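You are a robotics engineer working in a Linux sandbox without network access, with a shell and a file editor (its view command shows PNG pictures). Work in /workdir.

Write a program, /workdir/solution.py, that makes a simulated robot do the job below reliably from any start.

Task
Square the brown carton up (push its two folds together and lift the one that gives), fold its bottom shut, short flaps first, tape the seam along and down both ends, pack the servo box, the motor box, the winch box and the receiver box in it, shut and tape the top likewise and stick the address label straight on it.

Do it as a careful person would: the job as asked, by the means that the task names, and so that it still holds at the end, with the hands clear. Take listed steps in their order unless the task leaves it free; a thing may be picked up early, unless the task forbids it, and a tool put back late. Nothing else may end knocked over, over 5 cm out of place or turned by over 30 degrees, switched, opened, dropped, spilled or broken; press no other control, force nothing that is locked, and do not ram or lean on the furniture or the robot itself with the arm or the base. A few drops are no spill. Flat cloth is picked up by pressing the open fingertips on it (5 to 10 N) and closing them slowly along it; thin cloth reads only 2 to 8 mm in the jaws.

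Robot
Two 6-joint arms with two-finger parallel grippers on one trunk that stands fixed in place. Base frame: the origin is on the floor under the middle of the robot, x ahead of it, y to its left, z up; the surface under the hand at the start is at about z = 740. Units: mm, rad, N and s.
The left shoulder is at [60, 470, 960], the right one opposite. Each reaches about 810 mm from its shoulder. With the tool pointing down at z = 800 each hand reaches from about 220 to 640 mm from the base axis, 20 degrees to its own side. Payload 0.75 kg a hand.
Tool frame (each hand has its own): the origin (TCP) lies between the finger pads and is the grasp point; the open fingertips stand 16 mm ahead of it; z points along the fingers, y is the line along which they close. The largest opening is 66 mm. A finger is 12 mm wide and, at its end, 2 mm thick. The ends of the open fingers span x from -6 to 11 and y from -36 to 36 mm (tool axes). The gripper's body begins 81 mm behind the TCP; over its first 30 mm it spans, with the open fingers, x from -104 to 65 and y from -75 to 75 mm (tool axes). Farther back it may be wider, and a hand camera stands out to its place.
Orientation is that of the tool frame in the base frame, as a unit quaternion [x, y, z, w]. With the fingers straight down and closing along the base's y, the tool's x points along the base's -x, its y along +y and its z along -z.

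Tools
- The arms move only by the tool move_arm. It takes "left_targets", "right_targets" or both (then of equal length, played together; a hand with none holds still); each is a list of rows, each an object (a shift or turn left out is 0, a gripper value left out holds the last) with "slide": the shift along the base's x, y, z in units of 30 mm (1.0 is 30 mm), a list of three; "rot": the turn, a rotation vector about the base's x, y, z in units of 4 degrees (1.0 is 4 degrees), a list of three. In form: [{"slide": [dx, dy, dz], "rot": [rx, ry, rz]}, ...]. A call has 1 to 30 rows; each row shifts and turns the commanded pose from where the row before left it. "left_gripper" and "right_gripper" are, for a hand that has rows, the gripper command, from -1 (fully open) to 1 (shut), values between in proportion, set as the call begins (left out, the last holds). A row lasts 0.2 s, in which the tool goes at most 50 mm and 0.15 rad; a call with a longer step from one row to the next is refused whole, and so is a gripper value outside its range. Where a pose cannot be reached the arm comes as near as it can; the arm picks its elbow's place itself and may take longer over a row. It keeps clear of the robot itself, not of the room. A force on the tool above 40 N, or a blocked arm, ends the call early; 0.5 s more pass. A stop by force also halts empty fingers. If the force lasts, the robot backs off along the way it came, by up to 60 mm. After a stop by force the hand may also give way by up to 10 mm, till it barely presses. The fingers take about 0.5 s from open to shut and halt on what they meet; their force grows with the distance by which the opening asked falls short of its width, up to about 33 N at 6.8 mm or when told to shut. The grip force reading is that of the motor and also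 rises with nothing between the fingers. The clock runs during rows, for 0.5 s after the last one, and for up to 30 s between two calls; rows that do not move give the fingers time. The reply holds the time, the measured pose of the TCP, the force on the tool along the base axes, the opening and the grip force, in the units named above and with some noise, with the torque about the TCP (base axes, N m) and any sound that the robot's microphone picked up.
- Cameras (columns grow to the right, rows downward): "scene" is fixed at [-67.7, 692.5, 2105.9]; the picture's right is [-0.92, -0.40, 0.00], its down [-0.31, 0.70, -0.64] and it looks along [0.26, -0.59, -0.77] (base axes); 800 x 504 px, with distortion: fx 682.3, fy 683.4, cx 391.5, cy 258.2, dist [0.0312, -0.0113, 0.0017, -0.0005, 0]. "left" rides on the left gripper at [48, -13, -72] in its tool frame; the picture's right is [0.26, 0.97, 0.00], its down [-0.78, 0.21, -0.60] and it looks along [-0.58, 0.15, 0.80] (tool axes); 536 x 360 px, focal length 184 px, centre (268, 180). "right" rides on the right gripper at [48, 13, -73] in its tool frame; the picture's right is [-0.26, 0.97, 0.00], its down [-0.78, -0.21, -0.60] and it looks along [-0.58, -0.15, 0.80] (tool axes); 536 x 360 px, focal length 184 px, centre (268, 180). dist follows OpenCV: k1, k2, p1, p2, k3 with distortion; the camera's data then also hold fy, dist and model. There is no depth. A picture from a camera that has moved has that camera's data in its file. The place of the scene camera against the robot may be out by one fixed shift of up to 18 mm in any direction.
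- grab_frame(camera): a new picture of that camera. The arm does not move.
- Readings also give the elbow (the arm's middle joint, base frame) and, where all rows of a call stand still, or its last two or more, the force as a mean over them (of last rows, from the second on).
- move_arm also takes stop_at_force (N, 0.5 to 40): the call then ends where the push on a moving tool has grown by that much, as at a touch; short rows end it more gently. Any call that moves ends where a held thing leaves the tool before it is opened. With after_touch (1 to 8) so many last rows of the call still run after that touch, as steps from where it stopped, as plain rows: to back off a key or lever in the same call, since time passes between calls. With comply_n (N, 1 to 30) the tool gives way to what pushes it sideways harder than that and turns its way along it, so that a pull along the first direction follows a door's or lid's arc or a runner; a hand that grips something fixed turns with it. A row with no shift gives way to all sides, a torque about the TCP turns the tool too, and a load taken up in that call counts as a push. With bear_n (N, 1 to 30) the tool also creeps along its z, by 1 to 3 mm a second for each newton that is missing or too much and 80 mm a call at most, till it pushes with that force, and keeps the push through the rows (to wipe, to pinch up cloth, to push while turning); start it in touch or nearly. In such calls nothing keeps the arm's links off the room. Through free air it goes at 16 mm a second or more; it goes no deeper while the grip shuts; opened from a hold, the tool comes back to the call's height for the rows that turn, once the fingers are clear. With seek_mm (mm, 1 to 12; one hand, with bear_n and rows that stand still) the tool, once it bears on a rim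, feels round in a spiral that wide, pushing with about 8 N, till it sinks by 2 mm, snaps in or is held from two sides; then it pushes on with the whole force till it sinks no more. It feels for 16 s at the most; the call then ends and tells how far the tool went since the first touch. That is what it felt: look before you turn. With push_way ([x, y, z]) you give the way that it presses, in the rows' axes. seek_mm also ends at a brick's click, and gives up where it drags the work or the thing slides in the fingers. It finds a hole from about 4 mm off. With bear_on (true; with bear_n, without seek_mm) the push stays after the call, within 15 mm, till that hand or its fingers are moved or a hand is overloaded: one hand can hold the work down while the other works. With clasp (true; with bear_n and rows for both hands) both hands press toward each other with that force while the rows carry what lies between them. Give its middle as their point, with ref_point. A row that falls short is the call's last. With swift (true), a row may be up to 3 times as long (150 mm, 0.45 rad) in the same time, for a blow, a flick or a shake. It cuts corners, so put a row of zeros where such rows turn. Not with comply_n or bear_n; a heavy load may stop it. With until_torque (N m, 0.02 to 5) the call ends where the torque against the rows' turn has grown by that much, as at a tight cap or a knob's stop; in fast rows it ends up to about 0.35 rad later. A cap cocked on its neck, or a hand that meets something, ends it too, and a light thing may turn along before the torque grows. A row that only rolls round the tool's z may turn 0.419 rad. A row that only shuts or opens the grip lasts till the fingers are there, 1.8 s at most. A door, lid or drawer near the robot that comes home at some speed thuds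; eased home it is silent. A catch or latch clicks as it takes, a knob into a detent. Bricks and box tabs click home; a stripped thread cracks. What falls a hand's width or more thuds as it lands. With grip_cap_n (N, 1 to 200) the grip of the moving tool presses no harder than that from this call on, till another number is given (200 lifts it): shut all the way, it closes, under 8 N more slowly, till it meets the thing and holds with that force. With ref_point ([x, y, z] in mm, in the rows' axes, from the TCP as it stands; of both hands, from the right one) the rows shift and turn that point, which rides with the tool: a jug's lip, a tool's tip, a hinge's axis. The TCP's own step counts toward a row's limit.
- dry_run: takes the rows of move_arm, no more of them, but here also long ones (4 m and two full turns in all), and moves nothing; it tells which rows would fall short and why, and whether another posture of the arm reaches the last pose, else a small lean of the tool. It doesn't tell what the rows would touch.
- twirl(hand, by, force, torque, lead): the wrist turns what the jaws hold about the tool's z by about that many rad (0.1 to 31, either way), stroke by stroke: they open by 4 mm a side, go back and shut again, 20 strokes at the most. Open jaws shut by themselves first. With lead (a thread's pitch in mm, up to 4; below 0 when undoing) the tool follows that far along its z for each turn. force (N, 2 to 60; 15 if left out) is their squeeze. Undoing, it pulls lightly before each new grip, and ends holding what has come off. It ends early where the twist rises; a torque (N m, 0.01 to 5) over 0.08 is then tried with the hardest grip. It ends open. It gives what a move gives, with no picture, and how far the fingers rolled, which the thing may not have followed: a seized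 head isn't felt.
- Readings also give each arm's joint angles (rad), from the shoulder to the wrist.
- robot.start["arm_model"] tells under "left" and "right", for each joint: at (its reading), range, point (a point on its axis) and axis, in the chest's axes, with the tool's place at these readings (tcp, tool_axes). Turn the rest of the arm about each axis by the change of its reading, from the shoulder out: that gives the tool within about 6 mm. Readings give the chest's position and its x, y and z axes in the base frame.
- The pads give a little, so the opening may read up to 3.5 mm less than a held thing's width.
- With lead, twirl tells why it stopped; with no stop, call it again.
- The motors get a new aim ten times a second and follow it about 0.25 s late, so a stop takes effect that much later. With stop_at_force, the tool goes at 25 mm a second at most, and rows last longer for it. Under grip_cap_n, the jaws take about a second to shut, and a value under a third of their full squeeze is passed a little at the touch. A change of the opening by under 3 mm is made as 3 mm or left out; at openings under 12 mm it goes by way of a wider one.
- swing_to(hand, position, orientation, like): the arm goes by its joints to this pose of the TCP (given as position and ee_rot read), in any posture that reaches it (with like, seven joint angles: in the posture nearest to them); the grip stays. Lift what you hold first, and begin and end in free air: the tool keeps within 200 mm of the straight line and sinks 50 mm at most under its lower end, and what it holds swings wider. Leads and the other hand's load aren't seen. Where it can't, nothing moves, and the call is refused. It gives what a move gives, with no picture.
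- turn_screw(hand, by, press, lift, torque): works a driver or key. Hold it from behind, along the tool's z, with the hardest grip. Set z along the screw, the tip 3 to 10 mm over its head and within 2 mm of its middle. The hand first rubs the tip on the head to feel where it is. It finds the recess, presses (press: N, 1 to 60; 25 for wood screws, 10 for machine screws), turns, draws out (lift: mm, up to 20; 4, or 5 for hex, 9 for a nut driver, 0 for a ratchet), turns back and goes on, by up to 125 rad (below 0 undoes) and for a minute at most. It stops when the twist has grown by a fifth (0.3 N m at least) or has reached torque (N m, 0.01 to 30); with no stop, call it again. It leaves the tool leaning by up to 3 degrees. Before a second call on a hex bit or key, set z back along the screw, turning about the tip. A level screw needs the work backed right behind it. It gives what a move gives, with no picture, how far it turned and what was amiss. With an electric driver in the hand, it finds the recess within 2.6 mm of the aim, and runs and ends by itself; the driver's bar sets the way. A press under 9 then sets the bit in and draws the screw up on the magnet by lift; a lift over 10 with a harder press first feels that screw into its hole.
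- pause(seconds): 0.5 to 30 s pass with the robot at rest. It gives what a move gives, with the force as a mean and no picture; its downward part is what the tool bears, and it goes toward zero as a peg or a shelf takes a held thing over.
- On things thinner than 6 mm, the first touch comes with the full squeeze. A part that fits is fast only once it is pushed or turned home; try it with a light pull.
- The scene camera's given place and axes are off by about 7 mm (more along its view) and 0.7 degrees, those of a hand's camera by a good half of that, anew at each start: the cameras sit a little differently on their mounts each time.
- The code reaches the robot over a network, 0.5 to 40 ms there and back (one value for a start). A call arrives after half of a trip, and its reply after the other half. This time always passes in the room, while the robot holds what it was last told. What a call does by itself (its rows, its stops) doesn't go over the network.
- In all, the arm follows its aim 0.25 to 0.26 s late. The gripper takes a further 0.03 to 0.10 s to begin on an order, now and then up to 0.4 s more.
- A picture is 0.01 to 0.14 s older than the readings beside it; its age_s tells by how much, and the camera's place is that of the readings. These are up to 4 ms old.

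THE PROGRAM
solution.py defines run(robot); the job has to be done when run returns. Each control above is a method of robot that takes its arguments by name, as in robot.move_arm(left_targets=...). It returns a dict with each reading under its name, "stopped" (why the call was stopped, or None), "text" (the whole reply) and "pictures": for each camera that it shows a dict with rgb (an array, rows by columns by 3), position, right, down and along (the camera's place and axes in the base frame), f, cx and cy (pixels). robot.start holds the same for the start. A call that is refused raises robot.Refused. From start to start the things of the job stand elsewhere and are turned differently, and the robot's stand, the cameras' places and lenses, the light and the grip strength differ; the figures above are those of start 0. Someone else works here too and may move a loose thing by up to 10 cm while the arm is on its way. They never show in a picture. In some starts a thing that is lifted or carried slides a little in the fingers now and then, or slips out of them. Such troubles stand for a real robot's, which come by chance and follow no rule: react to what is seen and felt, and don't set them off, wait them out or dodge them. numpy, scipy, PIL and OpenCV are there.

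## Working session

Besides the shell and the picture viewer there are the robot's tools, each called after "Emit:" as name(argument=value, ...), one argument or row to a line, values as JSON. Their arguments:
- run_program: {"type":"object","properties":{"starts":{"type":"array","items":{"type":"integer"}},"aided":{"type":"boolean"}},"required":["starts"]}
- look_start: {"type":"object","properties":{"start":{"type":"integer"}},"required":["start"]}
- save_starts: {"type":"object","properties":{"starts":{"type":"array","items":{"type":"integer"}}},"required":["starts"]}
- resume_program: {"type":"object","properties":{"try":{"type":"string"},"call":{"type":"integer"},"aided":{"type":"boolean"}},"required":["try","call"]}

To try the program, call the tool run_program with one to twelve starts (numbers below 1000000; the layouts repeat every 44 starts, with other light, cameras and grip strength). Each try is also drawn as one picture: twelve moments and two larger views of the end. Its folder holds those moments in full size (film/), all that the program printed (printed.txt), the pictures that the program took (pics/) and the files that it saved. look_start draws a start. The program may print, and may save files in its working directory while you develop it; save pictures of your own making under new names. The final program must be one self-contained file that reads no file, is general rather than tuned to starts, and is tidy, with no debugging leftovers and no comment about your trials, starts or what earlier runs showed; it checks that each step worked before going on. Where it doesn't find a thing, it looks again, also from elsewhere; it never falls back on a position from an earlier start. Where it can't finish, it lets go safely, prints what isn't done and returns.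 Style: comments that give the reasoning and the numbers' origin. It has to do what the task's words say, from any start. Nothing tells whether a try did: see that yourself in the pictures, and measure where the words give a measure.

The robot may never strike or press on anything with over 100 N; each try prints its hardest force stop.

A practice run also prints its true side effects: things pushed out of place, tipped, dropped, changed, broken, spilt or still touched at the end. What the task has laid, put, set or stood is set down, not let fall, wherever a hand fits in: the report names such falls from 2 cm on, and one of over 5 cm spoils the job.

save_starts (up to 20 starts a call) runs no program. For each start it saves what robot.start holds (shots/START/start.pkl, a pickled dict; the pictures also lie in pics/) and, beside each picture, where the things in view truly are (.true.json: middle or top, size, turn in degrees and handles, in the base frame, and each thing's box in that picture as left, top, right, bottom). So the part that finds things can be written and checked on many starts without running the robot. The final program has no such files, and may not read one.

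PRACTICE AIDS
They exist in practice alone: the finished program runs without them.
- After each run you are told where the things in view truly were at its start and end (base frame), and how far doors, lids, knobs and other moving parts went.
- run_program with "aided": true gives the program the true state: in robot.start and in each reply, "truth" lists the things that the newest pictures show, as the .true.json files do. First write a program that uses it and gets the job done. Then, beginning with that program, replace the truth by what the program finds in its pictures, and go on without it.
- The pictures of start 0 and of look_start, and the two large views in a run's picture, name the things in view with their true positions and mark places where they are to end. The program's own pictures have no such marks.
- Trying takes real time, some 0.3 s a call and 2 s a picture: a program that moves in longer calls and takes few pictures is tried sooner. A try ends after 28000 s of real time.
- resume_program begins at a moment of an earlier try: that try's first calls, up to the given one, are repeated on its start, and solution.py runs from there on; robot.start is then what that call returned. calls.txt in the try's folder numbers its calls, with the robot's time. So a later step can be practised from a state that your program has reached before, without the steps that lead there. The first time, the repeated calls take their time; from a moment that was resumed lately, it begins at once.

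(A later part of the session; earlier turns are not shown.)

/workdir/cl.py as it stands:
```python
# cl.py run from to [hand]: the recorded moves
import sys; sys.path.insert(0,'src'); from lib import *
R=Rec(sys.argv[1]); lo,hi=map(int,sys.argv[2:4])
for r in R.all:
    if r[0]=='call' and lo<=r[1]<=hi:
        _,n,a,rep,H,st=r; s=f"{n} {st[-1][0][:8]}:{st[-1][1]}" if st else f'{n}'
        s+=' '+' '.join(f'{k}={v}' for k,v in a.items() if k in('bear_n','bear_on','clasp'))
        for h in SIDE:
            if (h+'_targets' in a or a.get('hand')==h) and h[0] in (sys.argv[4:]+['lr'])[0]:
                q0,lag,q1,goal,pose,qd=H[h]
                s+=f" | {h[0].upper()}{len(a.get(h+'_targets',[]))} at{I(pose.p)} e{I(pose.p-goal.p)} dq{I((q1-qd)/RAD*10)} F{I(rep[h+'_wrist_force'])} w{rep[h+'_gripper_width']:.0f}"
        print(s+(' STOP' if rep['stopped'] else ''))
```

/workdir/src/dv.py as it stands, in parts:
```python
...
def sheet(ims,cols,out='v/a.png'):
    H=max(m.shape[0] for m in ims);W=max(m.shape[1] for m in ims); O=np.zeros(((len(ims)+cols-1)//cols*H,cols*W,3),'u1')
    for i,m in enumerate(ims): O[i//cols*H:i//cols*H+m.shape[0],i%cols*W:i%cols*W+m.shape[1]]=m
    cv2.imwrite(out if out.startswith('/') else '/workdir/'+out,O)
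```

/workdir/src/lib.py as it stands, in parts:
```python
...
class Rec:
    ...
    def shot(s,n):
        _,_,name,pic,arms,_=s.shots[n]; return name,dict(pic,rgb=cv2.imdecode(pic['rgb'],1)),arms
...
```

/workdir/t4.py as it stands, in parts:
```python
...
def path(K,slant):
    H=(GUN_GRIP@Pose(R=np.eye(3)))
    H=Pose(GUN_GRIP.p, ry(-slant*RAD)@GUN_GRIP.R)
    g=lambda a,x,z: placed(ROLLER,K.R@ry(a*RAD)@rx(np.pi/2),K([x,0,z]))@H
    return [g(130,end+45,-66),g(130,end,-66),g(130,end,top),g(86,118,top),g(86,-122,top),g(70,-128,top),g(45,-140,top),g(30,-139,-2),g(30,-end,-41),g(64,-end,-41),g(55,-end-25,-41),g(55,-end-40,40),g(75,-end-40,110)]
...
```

```bash
cd /workdir; python - <<'E'
import sys; sys.path.insert(0,'src'); from lib import *
R=Rec('096/0'); ims=[]
for n in (283,295,305):
    im=R.shot(n)[1]['rgb'][:,:,::-1]; ims.append(cv2.resize(im,None,fx=1.4,fy=1.4,interpolation=cv2.INTER_CUBIC))
R=Rec('096/11')
for n in (750,):
    im=R.shot(n)[1]['rgb'][:,:,::-1]; ims.append(cv2.resize(im,None,fx=1.4,fy=1.4,interpolation=cv2.INTER_CUBIC))
sheet(ims,2)
E
python cl.py 096/0 278 312 r | cut -c1-150
```

```text
279 take_gun:455  | R23 at[383,-680,828] e[2,-1,1] dq[1,1,-5,-2,3,-4] F[-10,6,1] w66
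280 take_gun:455  | R1 at[382,-680,827] e[1,-1,0] dq[-2,1,-3,1,2,0] F[8,-5,1] w66
284 take_gun:456  | R7 at[379,-678,765] e[-3,2,-2] dq[2,0,6,-1,-1,5] F[3,-1,4] w50
285 take_gun:456  | R1 at[380,-679,766] e[-2,1,-1] dq[0,0,3,0,0,0] F[-8,6,1] w50
286 take_gun:456  | R1 at[381,-681,767] e[-1,-1,0] dq[-1,0,1,-1,0,-1] F[-6,3,2] w50
287 take_gun:457  | R3 at[381,-681,767] e[-1,0,0] dq[-1,0,1,0,0,-2] F[-5,2,0] w22
288 take_gun:461  | R6 at[380,-680,793] e[-2,0,-4] dq[-1,5,2,-1,-5,2] F[-1,0,-13] w22
289 take_gun:461  | R1 at[381,-680,797] e[-1,0,0] dq[0,1,-1,0,3,1] F[-1,1,-12] w22
290 take_gun:462  | R6 at[385,-680,877] e[4,1,0] dq[4,7,-10,-1,7,-1] F[0,0,-12] w22
291 take_gun:462  | R1 at[385,-681,881] e[4,-1,4] dq[1,0,-9,0,6,-1] F[13,-7,-8] w22
292 take_gun:462  | R1 at[382,-681,877] e[0,-1,0] dq[-1,0,1,-1,-3,-1] F[11,-6,-7] w22
296 shut_and:585  | R8 at[380,-681,1000] e[-2,0,3] dq[-1,-8,4,0,-1,0] F[1,-1,-11] w22
299 put_back:472  | R8 at[370,-681,901] e[-3,0,5] dq[-4,-11,3,1,5,-1] F[9,-9,-7] w22
300 put_back:472  | R1 at[371,-683,901] e[-2,-2,6] dq[-5,-11,3,1,1,2] F[-6,6,-5] w22
301 put_back:472  | R1 at[374,-680,898] e[1,1,3] dq[3,-6,3,0,-3,1] F[-6,6,-3] w22
302 put_back:472  | R1 at[373,-681,894] e[0,0,-1] dq[0,1,1,1,-3,-4] F[-7,8,-3] w22
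306 put_back:472  | R10 at[371,-682,832] e[2,0,0] dq[4,0,-3,1,-2,2] F[1,-1,1] w22
307 put_back:472  | R1 at[370,-683,832] e[0,-1,0] dq[0,0,-1,2,1,-6] F[2,-2,0] w22
308 put_back:473  | R6 at[368,-680,771] e[-1,2,1] dq[-1,-3,5,1,3,-1] F[-4,5,3] w22
309 put_back:473  | R1 at[371,-683,770] e[2,-1,0] dq[-1,3,-5,-4,4,3] F[-4,3,2] w22
310 put_back:474  | R4 at[372,-683,763] e[3,-1,5] dq[1,-5,-2,-1,5,7] F[-7,6,14] w22
311 put_back:475  | R3 at[372,-684,761] e[3,-2,3] dq[1,-1,-4,1,5,4] F[-4,5,7] w52
312 put_back:477  | R7 at[369,-684,853] e[0,-2,1] dq[-3,0,1,7,1,5] F[-2,1,-8] w52
```

View /workdir/v/a.png

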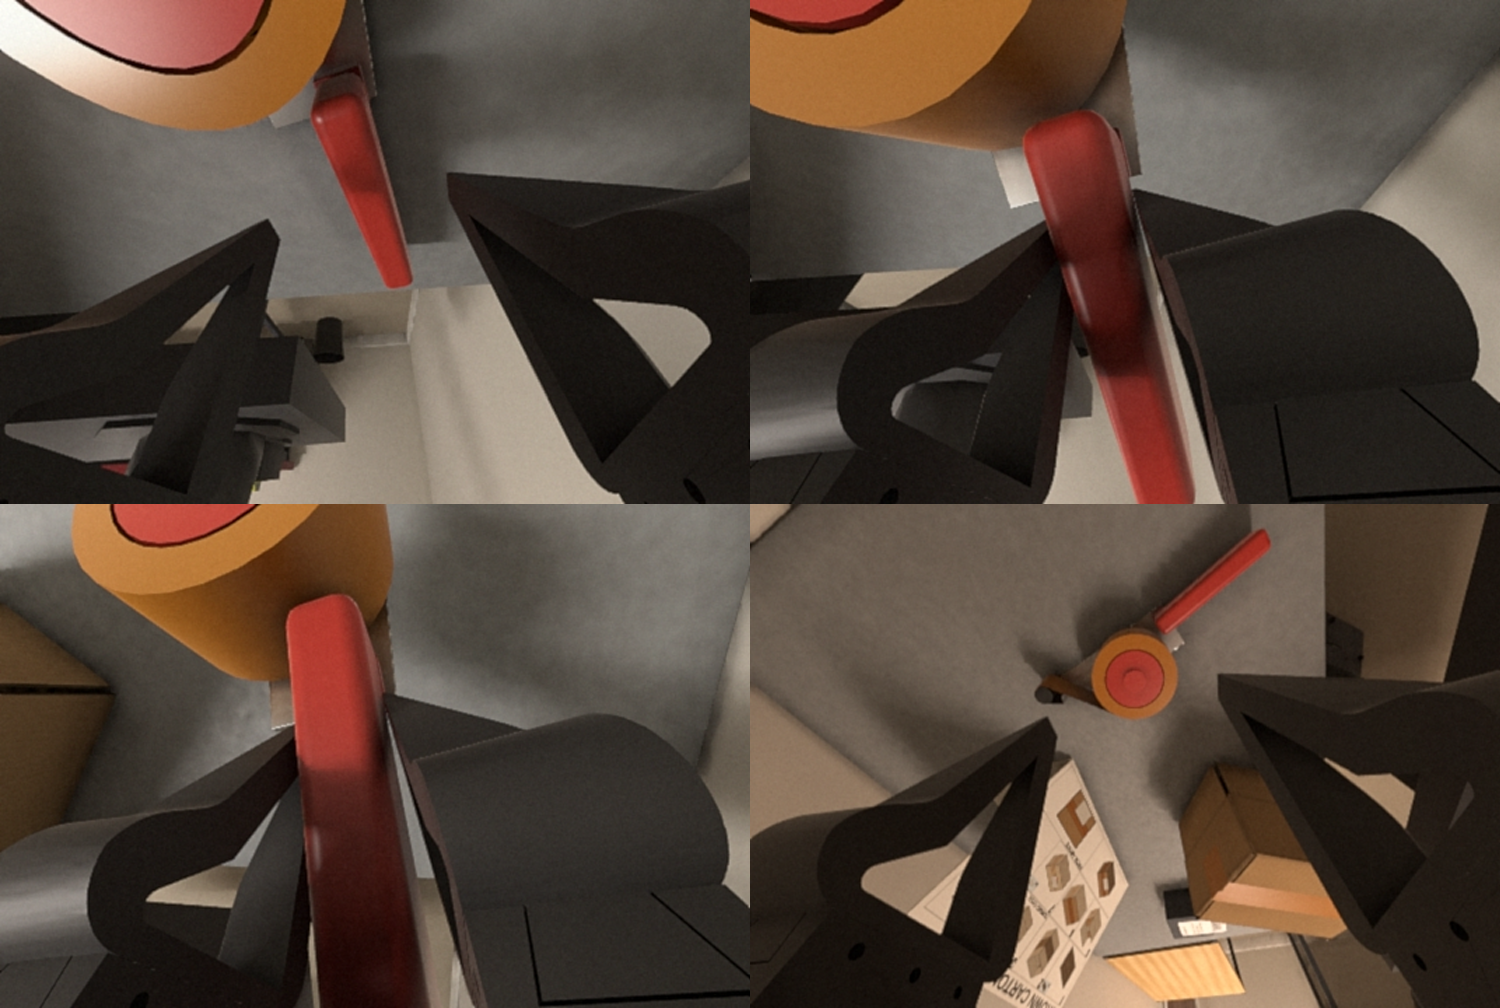

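```bash
cd /workdir; wc -l src/*.py
```

```text
    17 src/dv.py
   168 src/lib.py
   190 src/p1_geom.py
   213 src/p2_arm.py
   135 src/p3_room.py
   187 src/p4_plan.py
   333 src/p5_eye.py
   193 src/p6_things.py
   256 src/p7_know.py
   841 src/p8_steps.py
   121 src/p9_run.py
    19 src/vis0.py
  2673 total
```

```bash
cd /workdir; cat src/p1_geom.py src/p2_arm.py
```

```text
from collections import Counter, namedtuple
from copy import copy
from functools import lru_cache, partial
from itertools import product

import numpy as np
import cv2
from scipy.spatial import ConvexHull
from scipy.spatial.transform import Rotation as Rot

# ---------------------------------------------------------------- geometry

TABLE = 740.0
X, Y, Z = np.eye(3)
RAD = np.pi / 180


def vec(*a):
    return np.array(a, float)


def unit(v):
    v = np.asarray(v, float)
    return v / np.linalg.norm(v)


def rx(a):
    c, s = np.cos(a), np.sin(a)
    return np.array([[1, 0, 0], [0, c, -s], [0, s, c]])


def ry(a):
    c, s = np.cos(a), np.sin(a)
    return np.array([[c, 0, s], [0, 1, 0], [-s, 0, c]])


def rz(a):
    c, s = np.cos(a), np.sin(a)
    return np.array([[c, -s, 0], [s, c, 0], [0, 0, 1]])


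def turn(w):
    return cv2.Rodrigues(np.asarray(w, float))[0]


def turn_of(R):
    return Rot.from_matrix(R).as_rotvec()


def frame(z, x=None, y=None):
    """Axes with z as given and x (or y) as near as can be to the hint."""
    z = unit(z)
    if x is not None:
        x = unit(x - z * np.dot(x, z))
        return np.column_stack([x, np.cross(z, x), z])
    y = unit(y - z * np.dot(y, z))
    return np.column_stack([np.cross(y, z), y, z])


class Pose:
    """A rigid placement: pose @ pose composes, pose(points) carries points over."""

    def __init__(self, p=(0, 0, 0), R=None):
        self.p = np.array(p, float)
        self.R = np.eye(3) if R is None else np.array(R, float)

    def __call__(self, points):
        return np.asarray(points, float) @ self.R.T + self.p

    def __matmul__(self, other):
        return Pose(self(other.p), self.R @ other.R)

    def inv(self):
        return Pose(-self.R.T @ self.p, self.R.T)

    def local(self, points):
        return (np.asarray(points, float) - self.p) @ self.R

    def shifted(self, d):
        return Pose(self.p + d, self.R)

    def toward(self, other, t):
        return Pose(self.p + t * (other.p - self.p), turn(t * turn_of(other.R @ self.R.T)) @ self.R)

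    def gap(self, other):
        return np.linalg.norm(other.p - self.p), np.linalg.norm(turn_of(other.R @ self.R.T))

    @property
    def yaw(self):
        return np.arctan2(self.R[1, 0], self.R[0, 0])


def nudge(x):
    """A small motion from three shifts in mm and three turns in degrees."""
    return Pose(x[:3], turn(x[3:6] * RAD))


def placed(point, R, at):
    """The pose with axes R whose own point `point` lies at `at`."""
    return Pose(np.asarray(at, float) - R @ np.asarray(point, float), R)


DOWN = frame(-Z, x=-X)
TIP = vec(2, 0, 16)     # the middle between the fingertips, in the tool frame


def lean(toward, tilt, roll):
    """Tool axes: tilted from straight down toward a bearing, in degrees. Roll 0 has the camera below."""
    return rz(toward * RAD) @ ry(-tilt * RAD) @ DOWN @ rz(roll * RAD)


def leans(towards, tilts, rolls, axes=np.eye(3)):
    return [axes @ lean(*angles) for angles in product(towards, tilts, rolls)]

# ---------------------------------------------------------------- the arms' kinematics

SIDE = {'left': 1, 'right': -1}
# Links and joint ranges as in robot.start["arm_model"], without its fixed third joint. The first
# joint ends where dry_run has the arm meet the body.
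UPPER, FORE, HAND = vec(60, 0, 300), 300.0, 200.0
Q_LOW = vec(-3.054, -1.815, 0.035, -3.054, -1.832, -3.054)
Q_HIGH = vec(1.91, 1.221, 3.106, 3.054, 2.199, 3.054)


def joint_room(q):
    return min((q - Q_LOW).min(), (Q_HIGH - q).min())


class Links:
    """How an arm's six joint angles place its tool; the left arm mirrors the right."""

    def __init__(self, hand, error=Pose()):
        self.hand, self.side = hand, SIDE[hand]
        self.shoulder = Pose((60, 470 * self.side, 960)) @ error

    def chain(self, q):
        """Tool pose, elbow and wrist."""
        m = -self.side
        R = self.shoulder.R @ rz(m * q[0]) @ ry(q[1])
        elbow = self.shoulder.p + R @ UPPER
        R = R @ ry(q[2])
        wrist = elbow + R[:, 2] * FORE
        R = R @ rz(m * q[3]) @ ry(q[4]) @ rz(m * q[5])
        return Pose(wrist + R[:, 2] * HAND, R), elbow, wrist

    def forward(self, q):
        return self.chain(q)[0]

    def slack(self, pose):
        """By how many mm the arm is short of full stretch at a tool pose."""
        return np.linalg.norm(UPPER) + FORE - np.linalg.norm(pose.p - pose.R[:, 2] * HAND - self.shoulder.p)

    def inverse(self, pose):
        """Both wrist postures for a tool pose."""
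        m = -self.side
        d = self.shoulder.local(pose.p - pose.R[:, 2] * HAND)
        upper, r = np.linalg.norm(UPPER), np.linalg.norm(d)
        bend = np.arccos(np.clip((r * r - upper ** 2 - FORE ** 2) / (2 * upper * FORE), -1, 1))
        crank = np.arctan2(UPPER[0], UPPER[2])
        yaw = np.arctan2(d[1], d[0])
        q2 = (np.arctan2(np.hypot(d[0], d[1]), d[2]) - crank
              - np.arctan2(FORE * np.sin(bend), upper + FORE * np.cos(bend)))
        M = (self.shoulder.R @ rz(yaw) @ ry(q2 + bend + crank)).T @ pose.R
        return [vec(m * yaw, q2, bend + crank, m * np.arctan2(s * M[1, 2], s * M[0, 2]),
                    s * np.arccos(np.clip(M[2, 2], -1, 1)), m * np.arctan2(s * M[2, 1], -s * M[2, 0]))
                for s in (1, -1)]

    def follow(self, pose, near):
        """The posture for a pose that lies next to `near`, with the rolls unwrapped."""
        both = [near + (q - near + np.pi) % (2 * np.pi) - np.pi for q in self.inverse(pose)]
        return min(both, key=lambda q: np.abs(q - near).sum())

    def postures(self, pose):
        """The postures that reach a pose with some room to the joints' stops."""
        return [q for q in self.inverse(pose) if joint_room(q) > 0.1] if self.slack(pose) > 4 else []

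    def traced(self, q, poses):
        """The postures along poses, starting next to q; None if the arm cannot follow them."""
        track = []
        for pose in poses:
            before, q = q, self.follow(pose, q)
            if self.slack(pose) < 3 or joint_room(q) < 0.06 or (track and np.abs(q - before).max() > 0.9):
                return None
            track.append(q)
        return track

    def jacobian(self, q):
        """How the fingertips move (mm) for a radian of each joint."""
        here = self.forward(q)(TIP)
        return np.array([self.forward(q + 1e-4 * e)(TIP) - here for e in np.eye(6)]) / 1e-4

# ---------------------------------------------------------------- moving

class Trouble(Exception):
    """A step cannot be done or did not work."""


# The joints as fitted to their readings: springs that sag under the arm's weight, with a friction
# that lets them trail their aim, the more so the more they carry.
STIFF = vec(215, 215, 215, 80, 165, 80)      # N m a radian
WEIGHTS = vec(9.7, 3.8, 2.7)                 # N at elbow, wrist and tool
FRICTION, LOAD_FRICTION = vec(0.18, 0.69, 0.32, 0.16, 0.25, 0.21) * RAD, 0.41
ROWS = 30                                    # the most in one call
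OPEN = 66.0


@lru_cache(maxsize=None)
def hand_balls(width):
    """The gripper as balls (x, y, z, radius) in the tool frame, from its data and its pictures."""
    balls = []
    for s in (1, -1):
        for z, half_x, r, gap in ((14.5, 4, 1.5, 0), (8, 5, 3, 0), (-3, 7, 4.5, 1), (-14, 8, 6.5, 2),
                                  (-27, 10, 9, 3), (-42, 14, 11, 4), (-56, 17, 11, 5), (-70, 14, 11, 5)):
            balls += [(2 + x, s * (width / 2 + gap + r), z, r) for x in (-half_x, half_x)]
    balls += [(x, y, -91, 13) for x in (-12, 12) for y in np.linspace(-64, 64, 7)]       # rail
    balls += [(52, y, -82, 15) for y in (-12, 12)]                                       # camera
    balls += [(-45, 0, -128, 14)] + [(x, y, z, 17) for x, z in ((-70, -128), (-88, -118)) for y in (-9, 9)]
    balls += [(0, 0, z, 30) for z in (-125, -160, -195)]                                 # wrist
    return np.array(balls, float)


class Arm(Links):
    def __init__(self, hand):
        super().__init__(hand)
        self.told = Links(hand)        # the arm as the robot takes it to be
        self.offset = np.zeros(6)      # true joint angle minus its reading
        self.lag = np.zeros(6)         # aim minus reading, but for the sag
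        self.goal = None               # the true pose last asked for
        self.asked = OPEN              # the opening last asked for
        self.load = None               # balls round what it holds, in the tool frame

    def correct(self, errors):
        """Takes in the errors of its six readings (degrees) and of its shoulder's pose."""
        self.offset, self.shoulder = errors[:6] * RAD, self.told.shoulder @ nudge(errors[6:])
        return self

    def bare(self):
        """The arm as it stands now, without its load."""
        arm = copy(self)
        arm.load = None
        return arm

    def read(self, reply):
        self.q = np.array(reply[self.hand + '_joint angles'])[[0, 1, 3, 4, 5, 6]]
        self.width = reply[self.hand + '_gripper_width']

    @property
    def joints(self):
        return self.q + self.offset

    @property
    def pose(self):
        return self.forward(self.joints)

    def balls(self, q=None):
        """Hand, load and links as balls in the base frame."""
        tool, elbow, wrist = self.chain(self.joints if q is None else q)
        own = hand_balls(round(self.width))
        own = own if self.load is None else np.vstack([own, self.load])
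        t = np.linspace(0.1, 1, 7)[:, None]
        links = np.vstack([wrist + t * (elbow - wrist), elbow + t[:5] * (self.shoulder.p - elbow)])
        return np.vstack([np.column_stack([tool(own[:, :3]), own[:, 3]]), np.column_stack([links, [42.0] * len(links)])])

    def sag(self, q):
        """How far the arm's weight takes each joint past its aim."""
        def energy(q):
            tool, elbow, wrist = self.chain(q)
            return WEIGHTS @ (elbow[2], wrist[2], tool.p[2]) / 1000

        return (energy(q) - np.array([energy(q + 1e-4 * e) for e in np.eye(6)])) / 1e-4 / STIFF

    def lead(self, lag, q):
        """The part of a lag that friction accounts for. A little too small a lead converges; too large a one would hunt."""
        most = 0.9 * (FRICTION + LOAD_FRICTION * np.abs(self.sag(q)))
        return np.clip(lag, -most, most)

    def braced(self, pose, force, standing=False):
        """What to ask of the soft arm so that it is at `pose` while its tips push with `force`.

        While the arm stands, friction carries the load on its three pitch joints.
        """
        q = self.follow(pose, self.joints)
        give = self.jacobian(q) @ force / 1000 / STIFF
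        return self.forward(q + give * (vec(1, 0, 0, 1, 0, 1) if standing else 1))


class Body:
    """Both arms, commanded in true poses."""

    def __init__(self, robot):
        self.robot = robot
        self.left, self.right = self.arms = Arm('left'), Arm('right')
        self.take(robot.start)
        for arm in self.arms:
            arm.goal = arm.pose

    def take(self, reply):
        self.reply = reply
        for arm in self.arms:
            arm.read(reply)

    def other(self, arm):
        return self.right if arm is self.left else self.left

    def play(self, tracks, press=(), unled=(), grips=None, rest=0, **options):
        """Runs one pose or posture a row for each arm in `tracks`; tells why it stopped, or None.

        The aim is raised by the sag, and led by the friction in the way that each joint moves.
        An arm in `press` is meant to be held back by something, so its lag is taken as real. For
        a free arm any lag beyond the friction is a drift or a load, and is made up for.
        """
        count = max(len(t) for t in tracks.values())
        for first in range(0, count, ROWS - rest):
            call, aims = dict(options), {}
            for arm, track in tracks.items():
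                q, lag = arm.q, arm.lag
                before = arm.told.forward(q + lag - arm.sag(q))
                rows = []
                for k in range(first, min(first + ROWS - rest, count)):
                    to = track[min(k, len(track) - 1)]
                    arm.goal = to if isinstance(to, Pose) else arm.forward(to)
                    step = (arm.follow(to, q + arm.offset) if isinstance(to, Pose) else to) - arm.offset - q
                    q = q + step
                    lag = arm.lead(lag + 8 * step, q) * (arm not in unled)
                    aim = arm.told.forward(q + lag - arm.sag(q))
                    slide, rot = aim.p - before.p, turn_of(aim.R @ before.R.T)
                    # A row may go 50 mm and 0.15 rad; what is left over goes into the next one.
                    part = min(1, 49 / (np.linalg.norm(slide) + 1e-9), 0.147 / (np.linalg.norm(rot) + 1e-9))
                    before = before.toward(aim, part)
                    rows.append({'slide': (part * slide / 30).tolist(), 'rot': (part * rot / (4 * RAD)).tolist()})
                aims[arm] = arm.told.follow(before, q)
                call[arm.hand + '_targets'] = rows + [{'slide': [0, 0, 0]}] * rest
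            for arm, width in (grips or {}).items():
                arm.asked = width
                call[arm.hand + '_gripper'] = float(np.clip(1 - 2 * width / OPEN, -1, 1))
            self.take(self.robot.move_arm(**call))
            stopped = self.reply['stopped']
            for arm, aim in aims.items():
                lag = aim - arm.q + arm.sag(arm.q)
                arm.lag = lag if arm in press else arm.lead(lag, arm.q)
                if stopped:      # the robot then aims at where it is
                    arm.goal, arm.lag = arm.pose, arm.sag(arm.q)
            if stopped:
                return stopped
        return None

    def move(self, paths, step=30.0, **options):
        """Straight pieces through the given poses, the arms keeping time with each other."""
        tracks = {arm: [] for arm in paths}
        at = {arm: arm.goal if arm in options.get('press', ()) else arm.pose for arm in paths}
        for k in range(max(len(p) for p in paths.values())):
            to = {arm: path[min(k, len(path) - 1)] for arm, path in paths.items()}
            gaps = [at[arm].gap(to[arm]) for arm in paths]
            n = int(np.ceil(max(1, *[max(d / step, a / min(0.12, step / 150)) for d, a in gaps])))
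            for arm in paths:
                tracks[arm] += [at[arm].toward(to[arm], (i + 1) / n) for i in range(n)]
            at = to
        return self.play(tracks, **options)

    def go(self, arm, *path, within=None, **options):
        """Moves one arm; with `within` it then corrects till it is that near (mm)."""
        stopped = self.move({arm: path}, **options)
        for _ in range(4 if within else 0):
            d, a = arm.pose.gap(path[-1])
            if stopped or (d < within and a < within / 150):
                break
            stopped = self.move({arm: [path[-1]]})
        return stopped

    def carry(self, arm, path, within=2, **options):
        """Moves a hand that holds something."""
        if self.go(arm, *path, within=within, **options):
            raise Trouble('the %s hand was stopped or lost its hold' % arm.hand)

    def push(self, arm, path, **options):
        """Moves one arm against something that holds it back."""
        if self.move({arm: path}, press=[arm], **options):
            raise Trouble('the %s hand was stopped' % arm.hand)

    def turn_wrist_over(self, arm):
        """Next to a straight wrist the tool's poses do not tell its two rolls apart, so this goes by the joints."""
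        q = arm.q * vec(1, 1, 1, 1, -1, 1)
        to = arm.told.forward(q)
        self.take(self.robot.swing_to(hand=arm.hand, position=to.p.tolist(), like=np.insert(q, 2, 0).tolist(),
                                      orientation=Rot.from_matrix(to.R).as_quat().tolist()))
        arm.goal, arm.lag = arm.pose, q - arm.q + arm.sag(arm.q)
        if np.abs(q - arm.q).max() > 0.2:
            raise Trouble('the %s wrist does not turn over' % arm.hand)

    def hands(self, widths, **options):
        """Sets the openings while the arms stand still."""
        call = {}
        for arm, width in widths.items():
            if width != arm.asked or options:
                arm.asked = width
                call[arm.hand + '_targets'] = [{'slide': [0, 0, 0]}] * 3
                call[arm.hand + '_gripper'] = float(np.clip(1 - 2 * width / OPEN, -1, 1))
        if call:
            self.take(self.robot.move_arm(**call, **options))

    def grip(self, arm, width, **options):
        self.hands({arm: width}, **options)
        return arm.width
```

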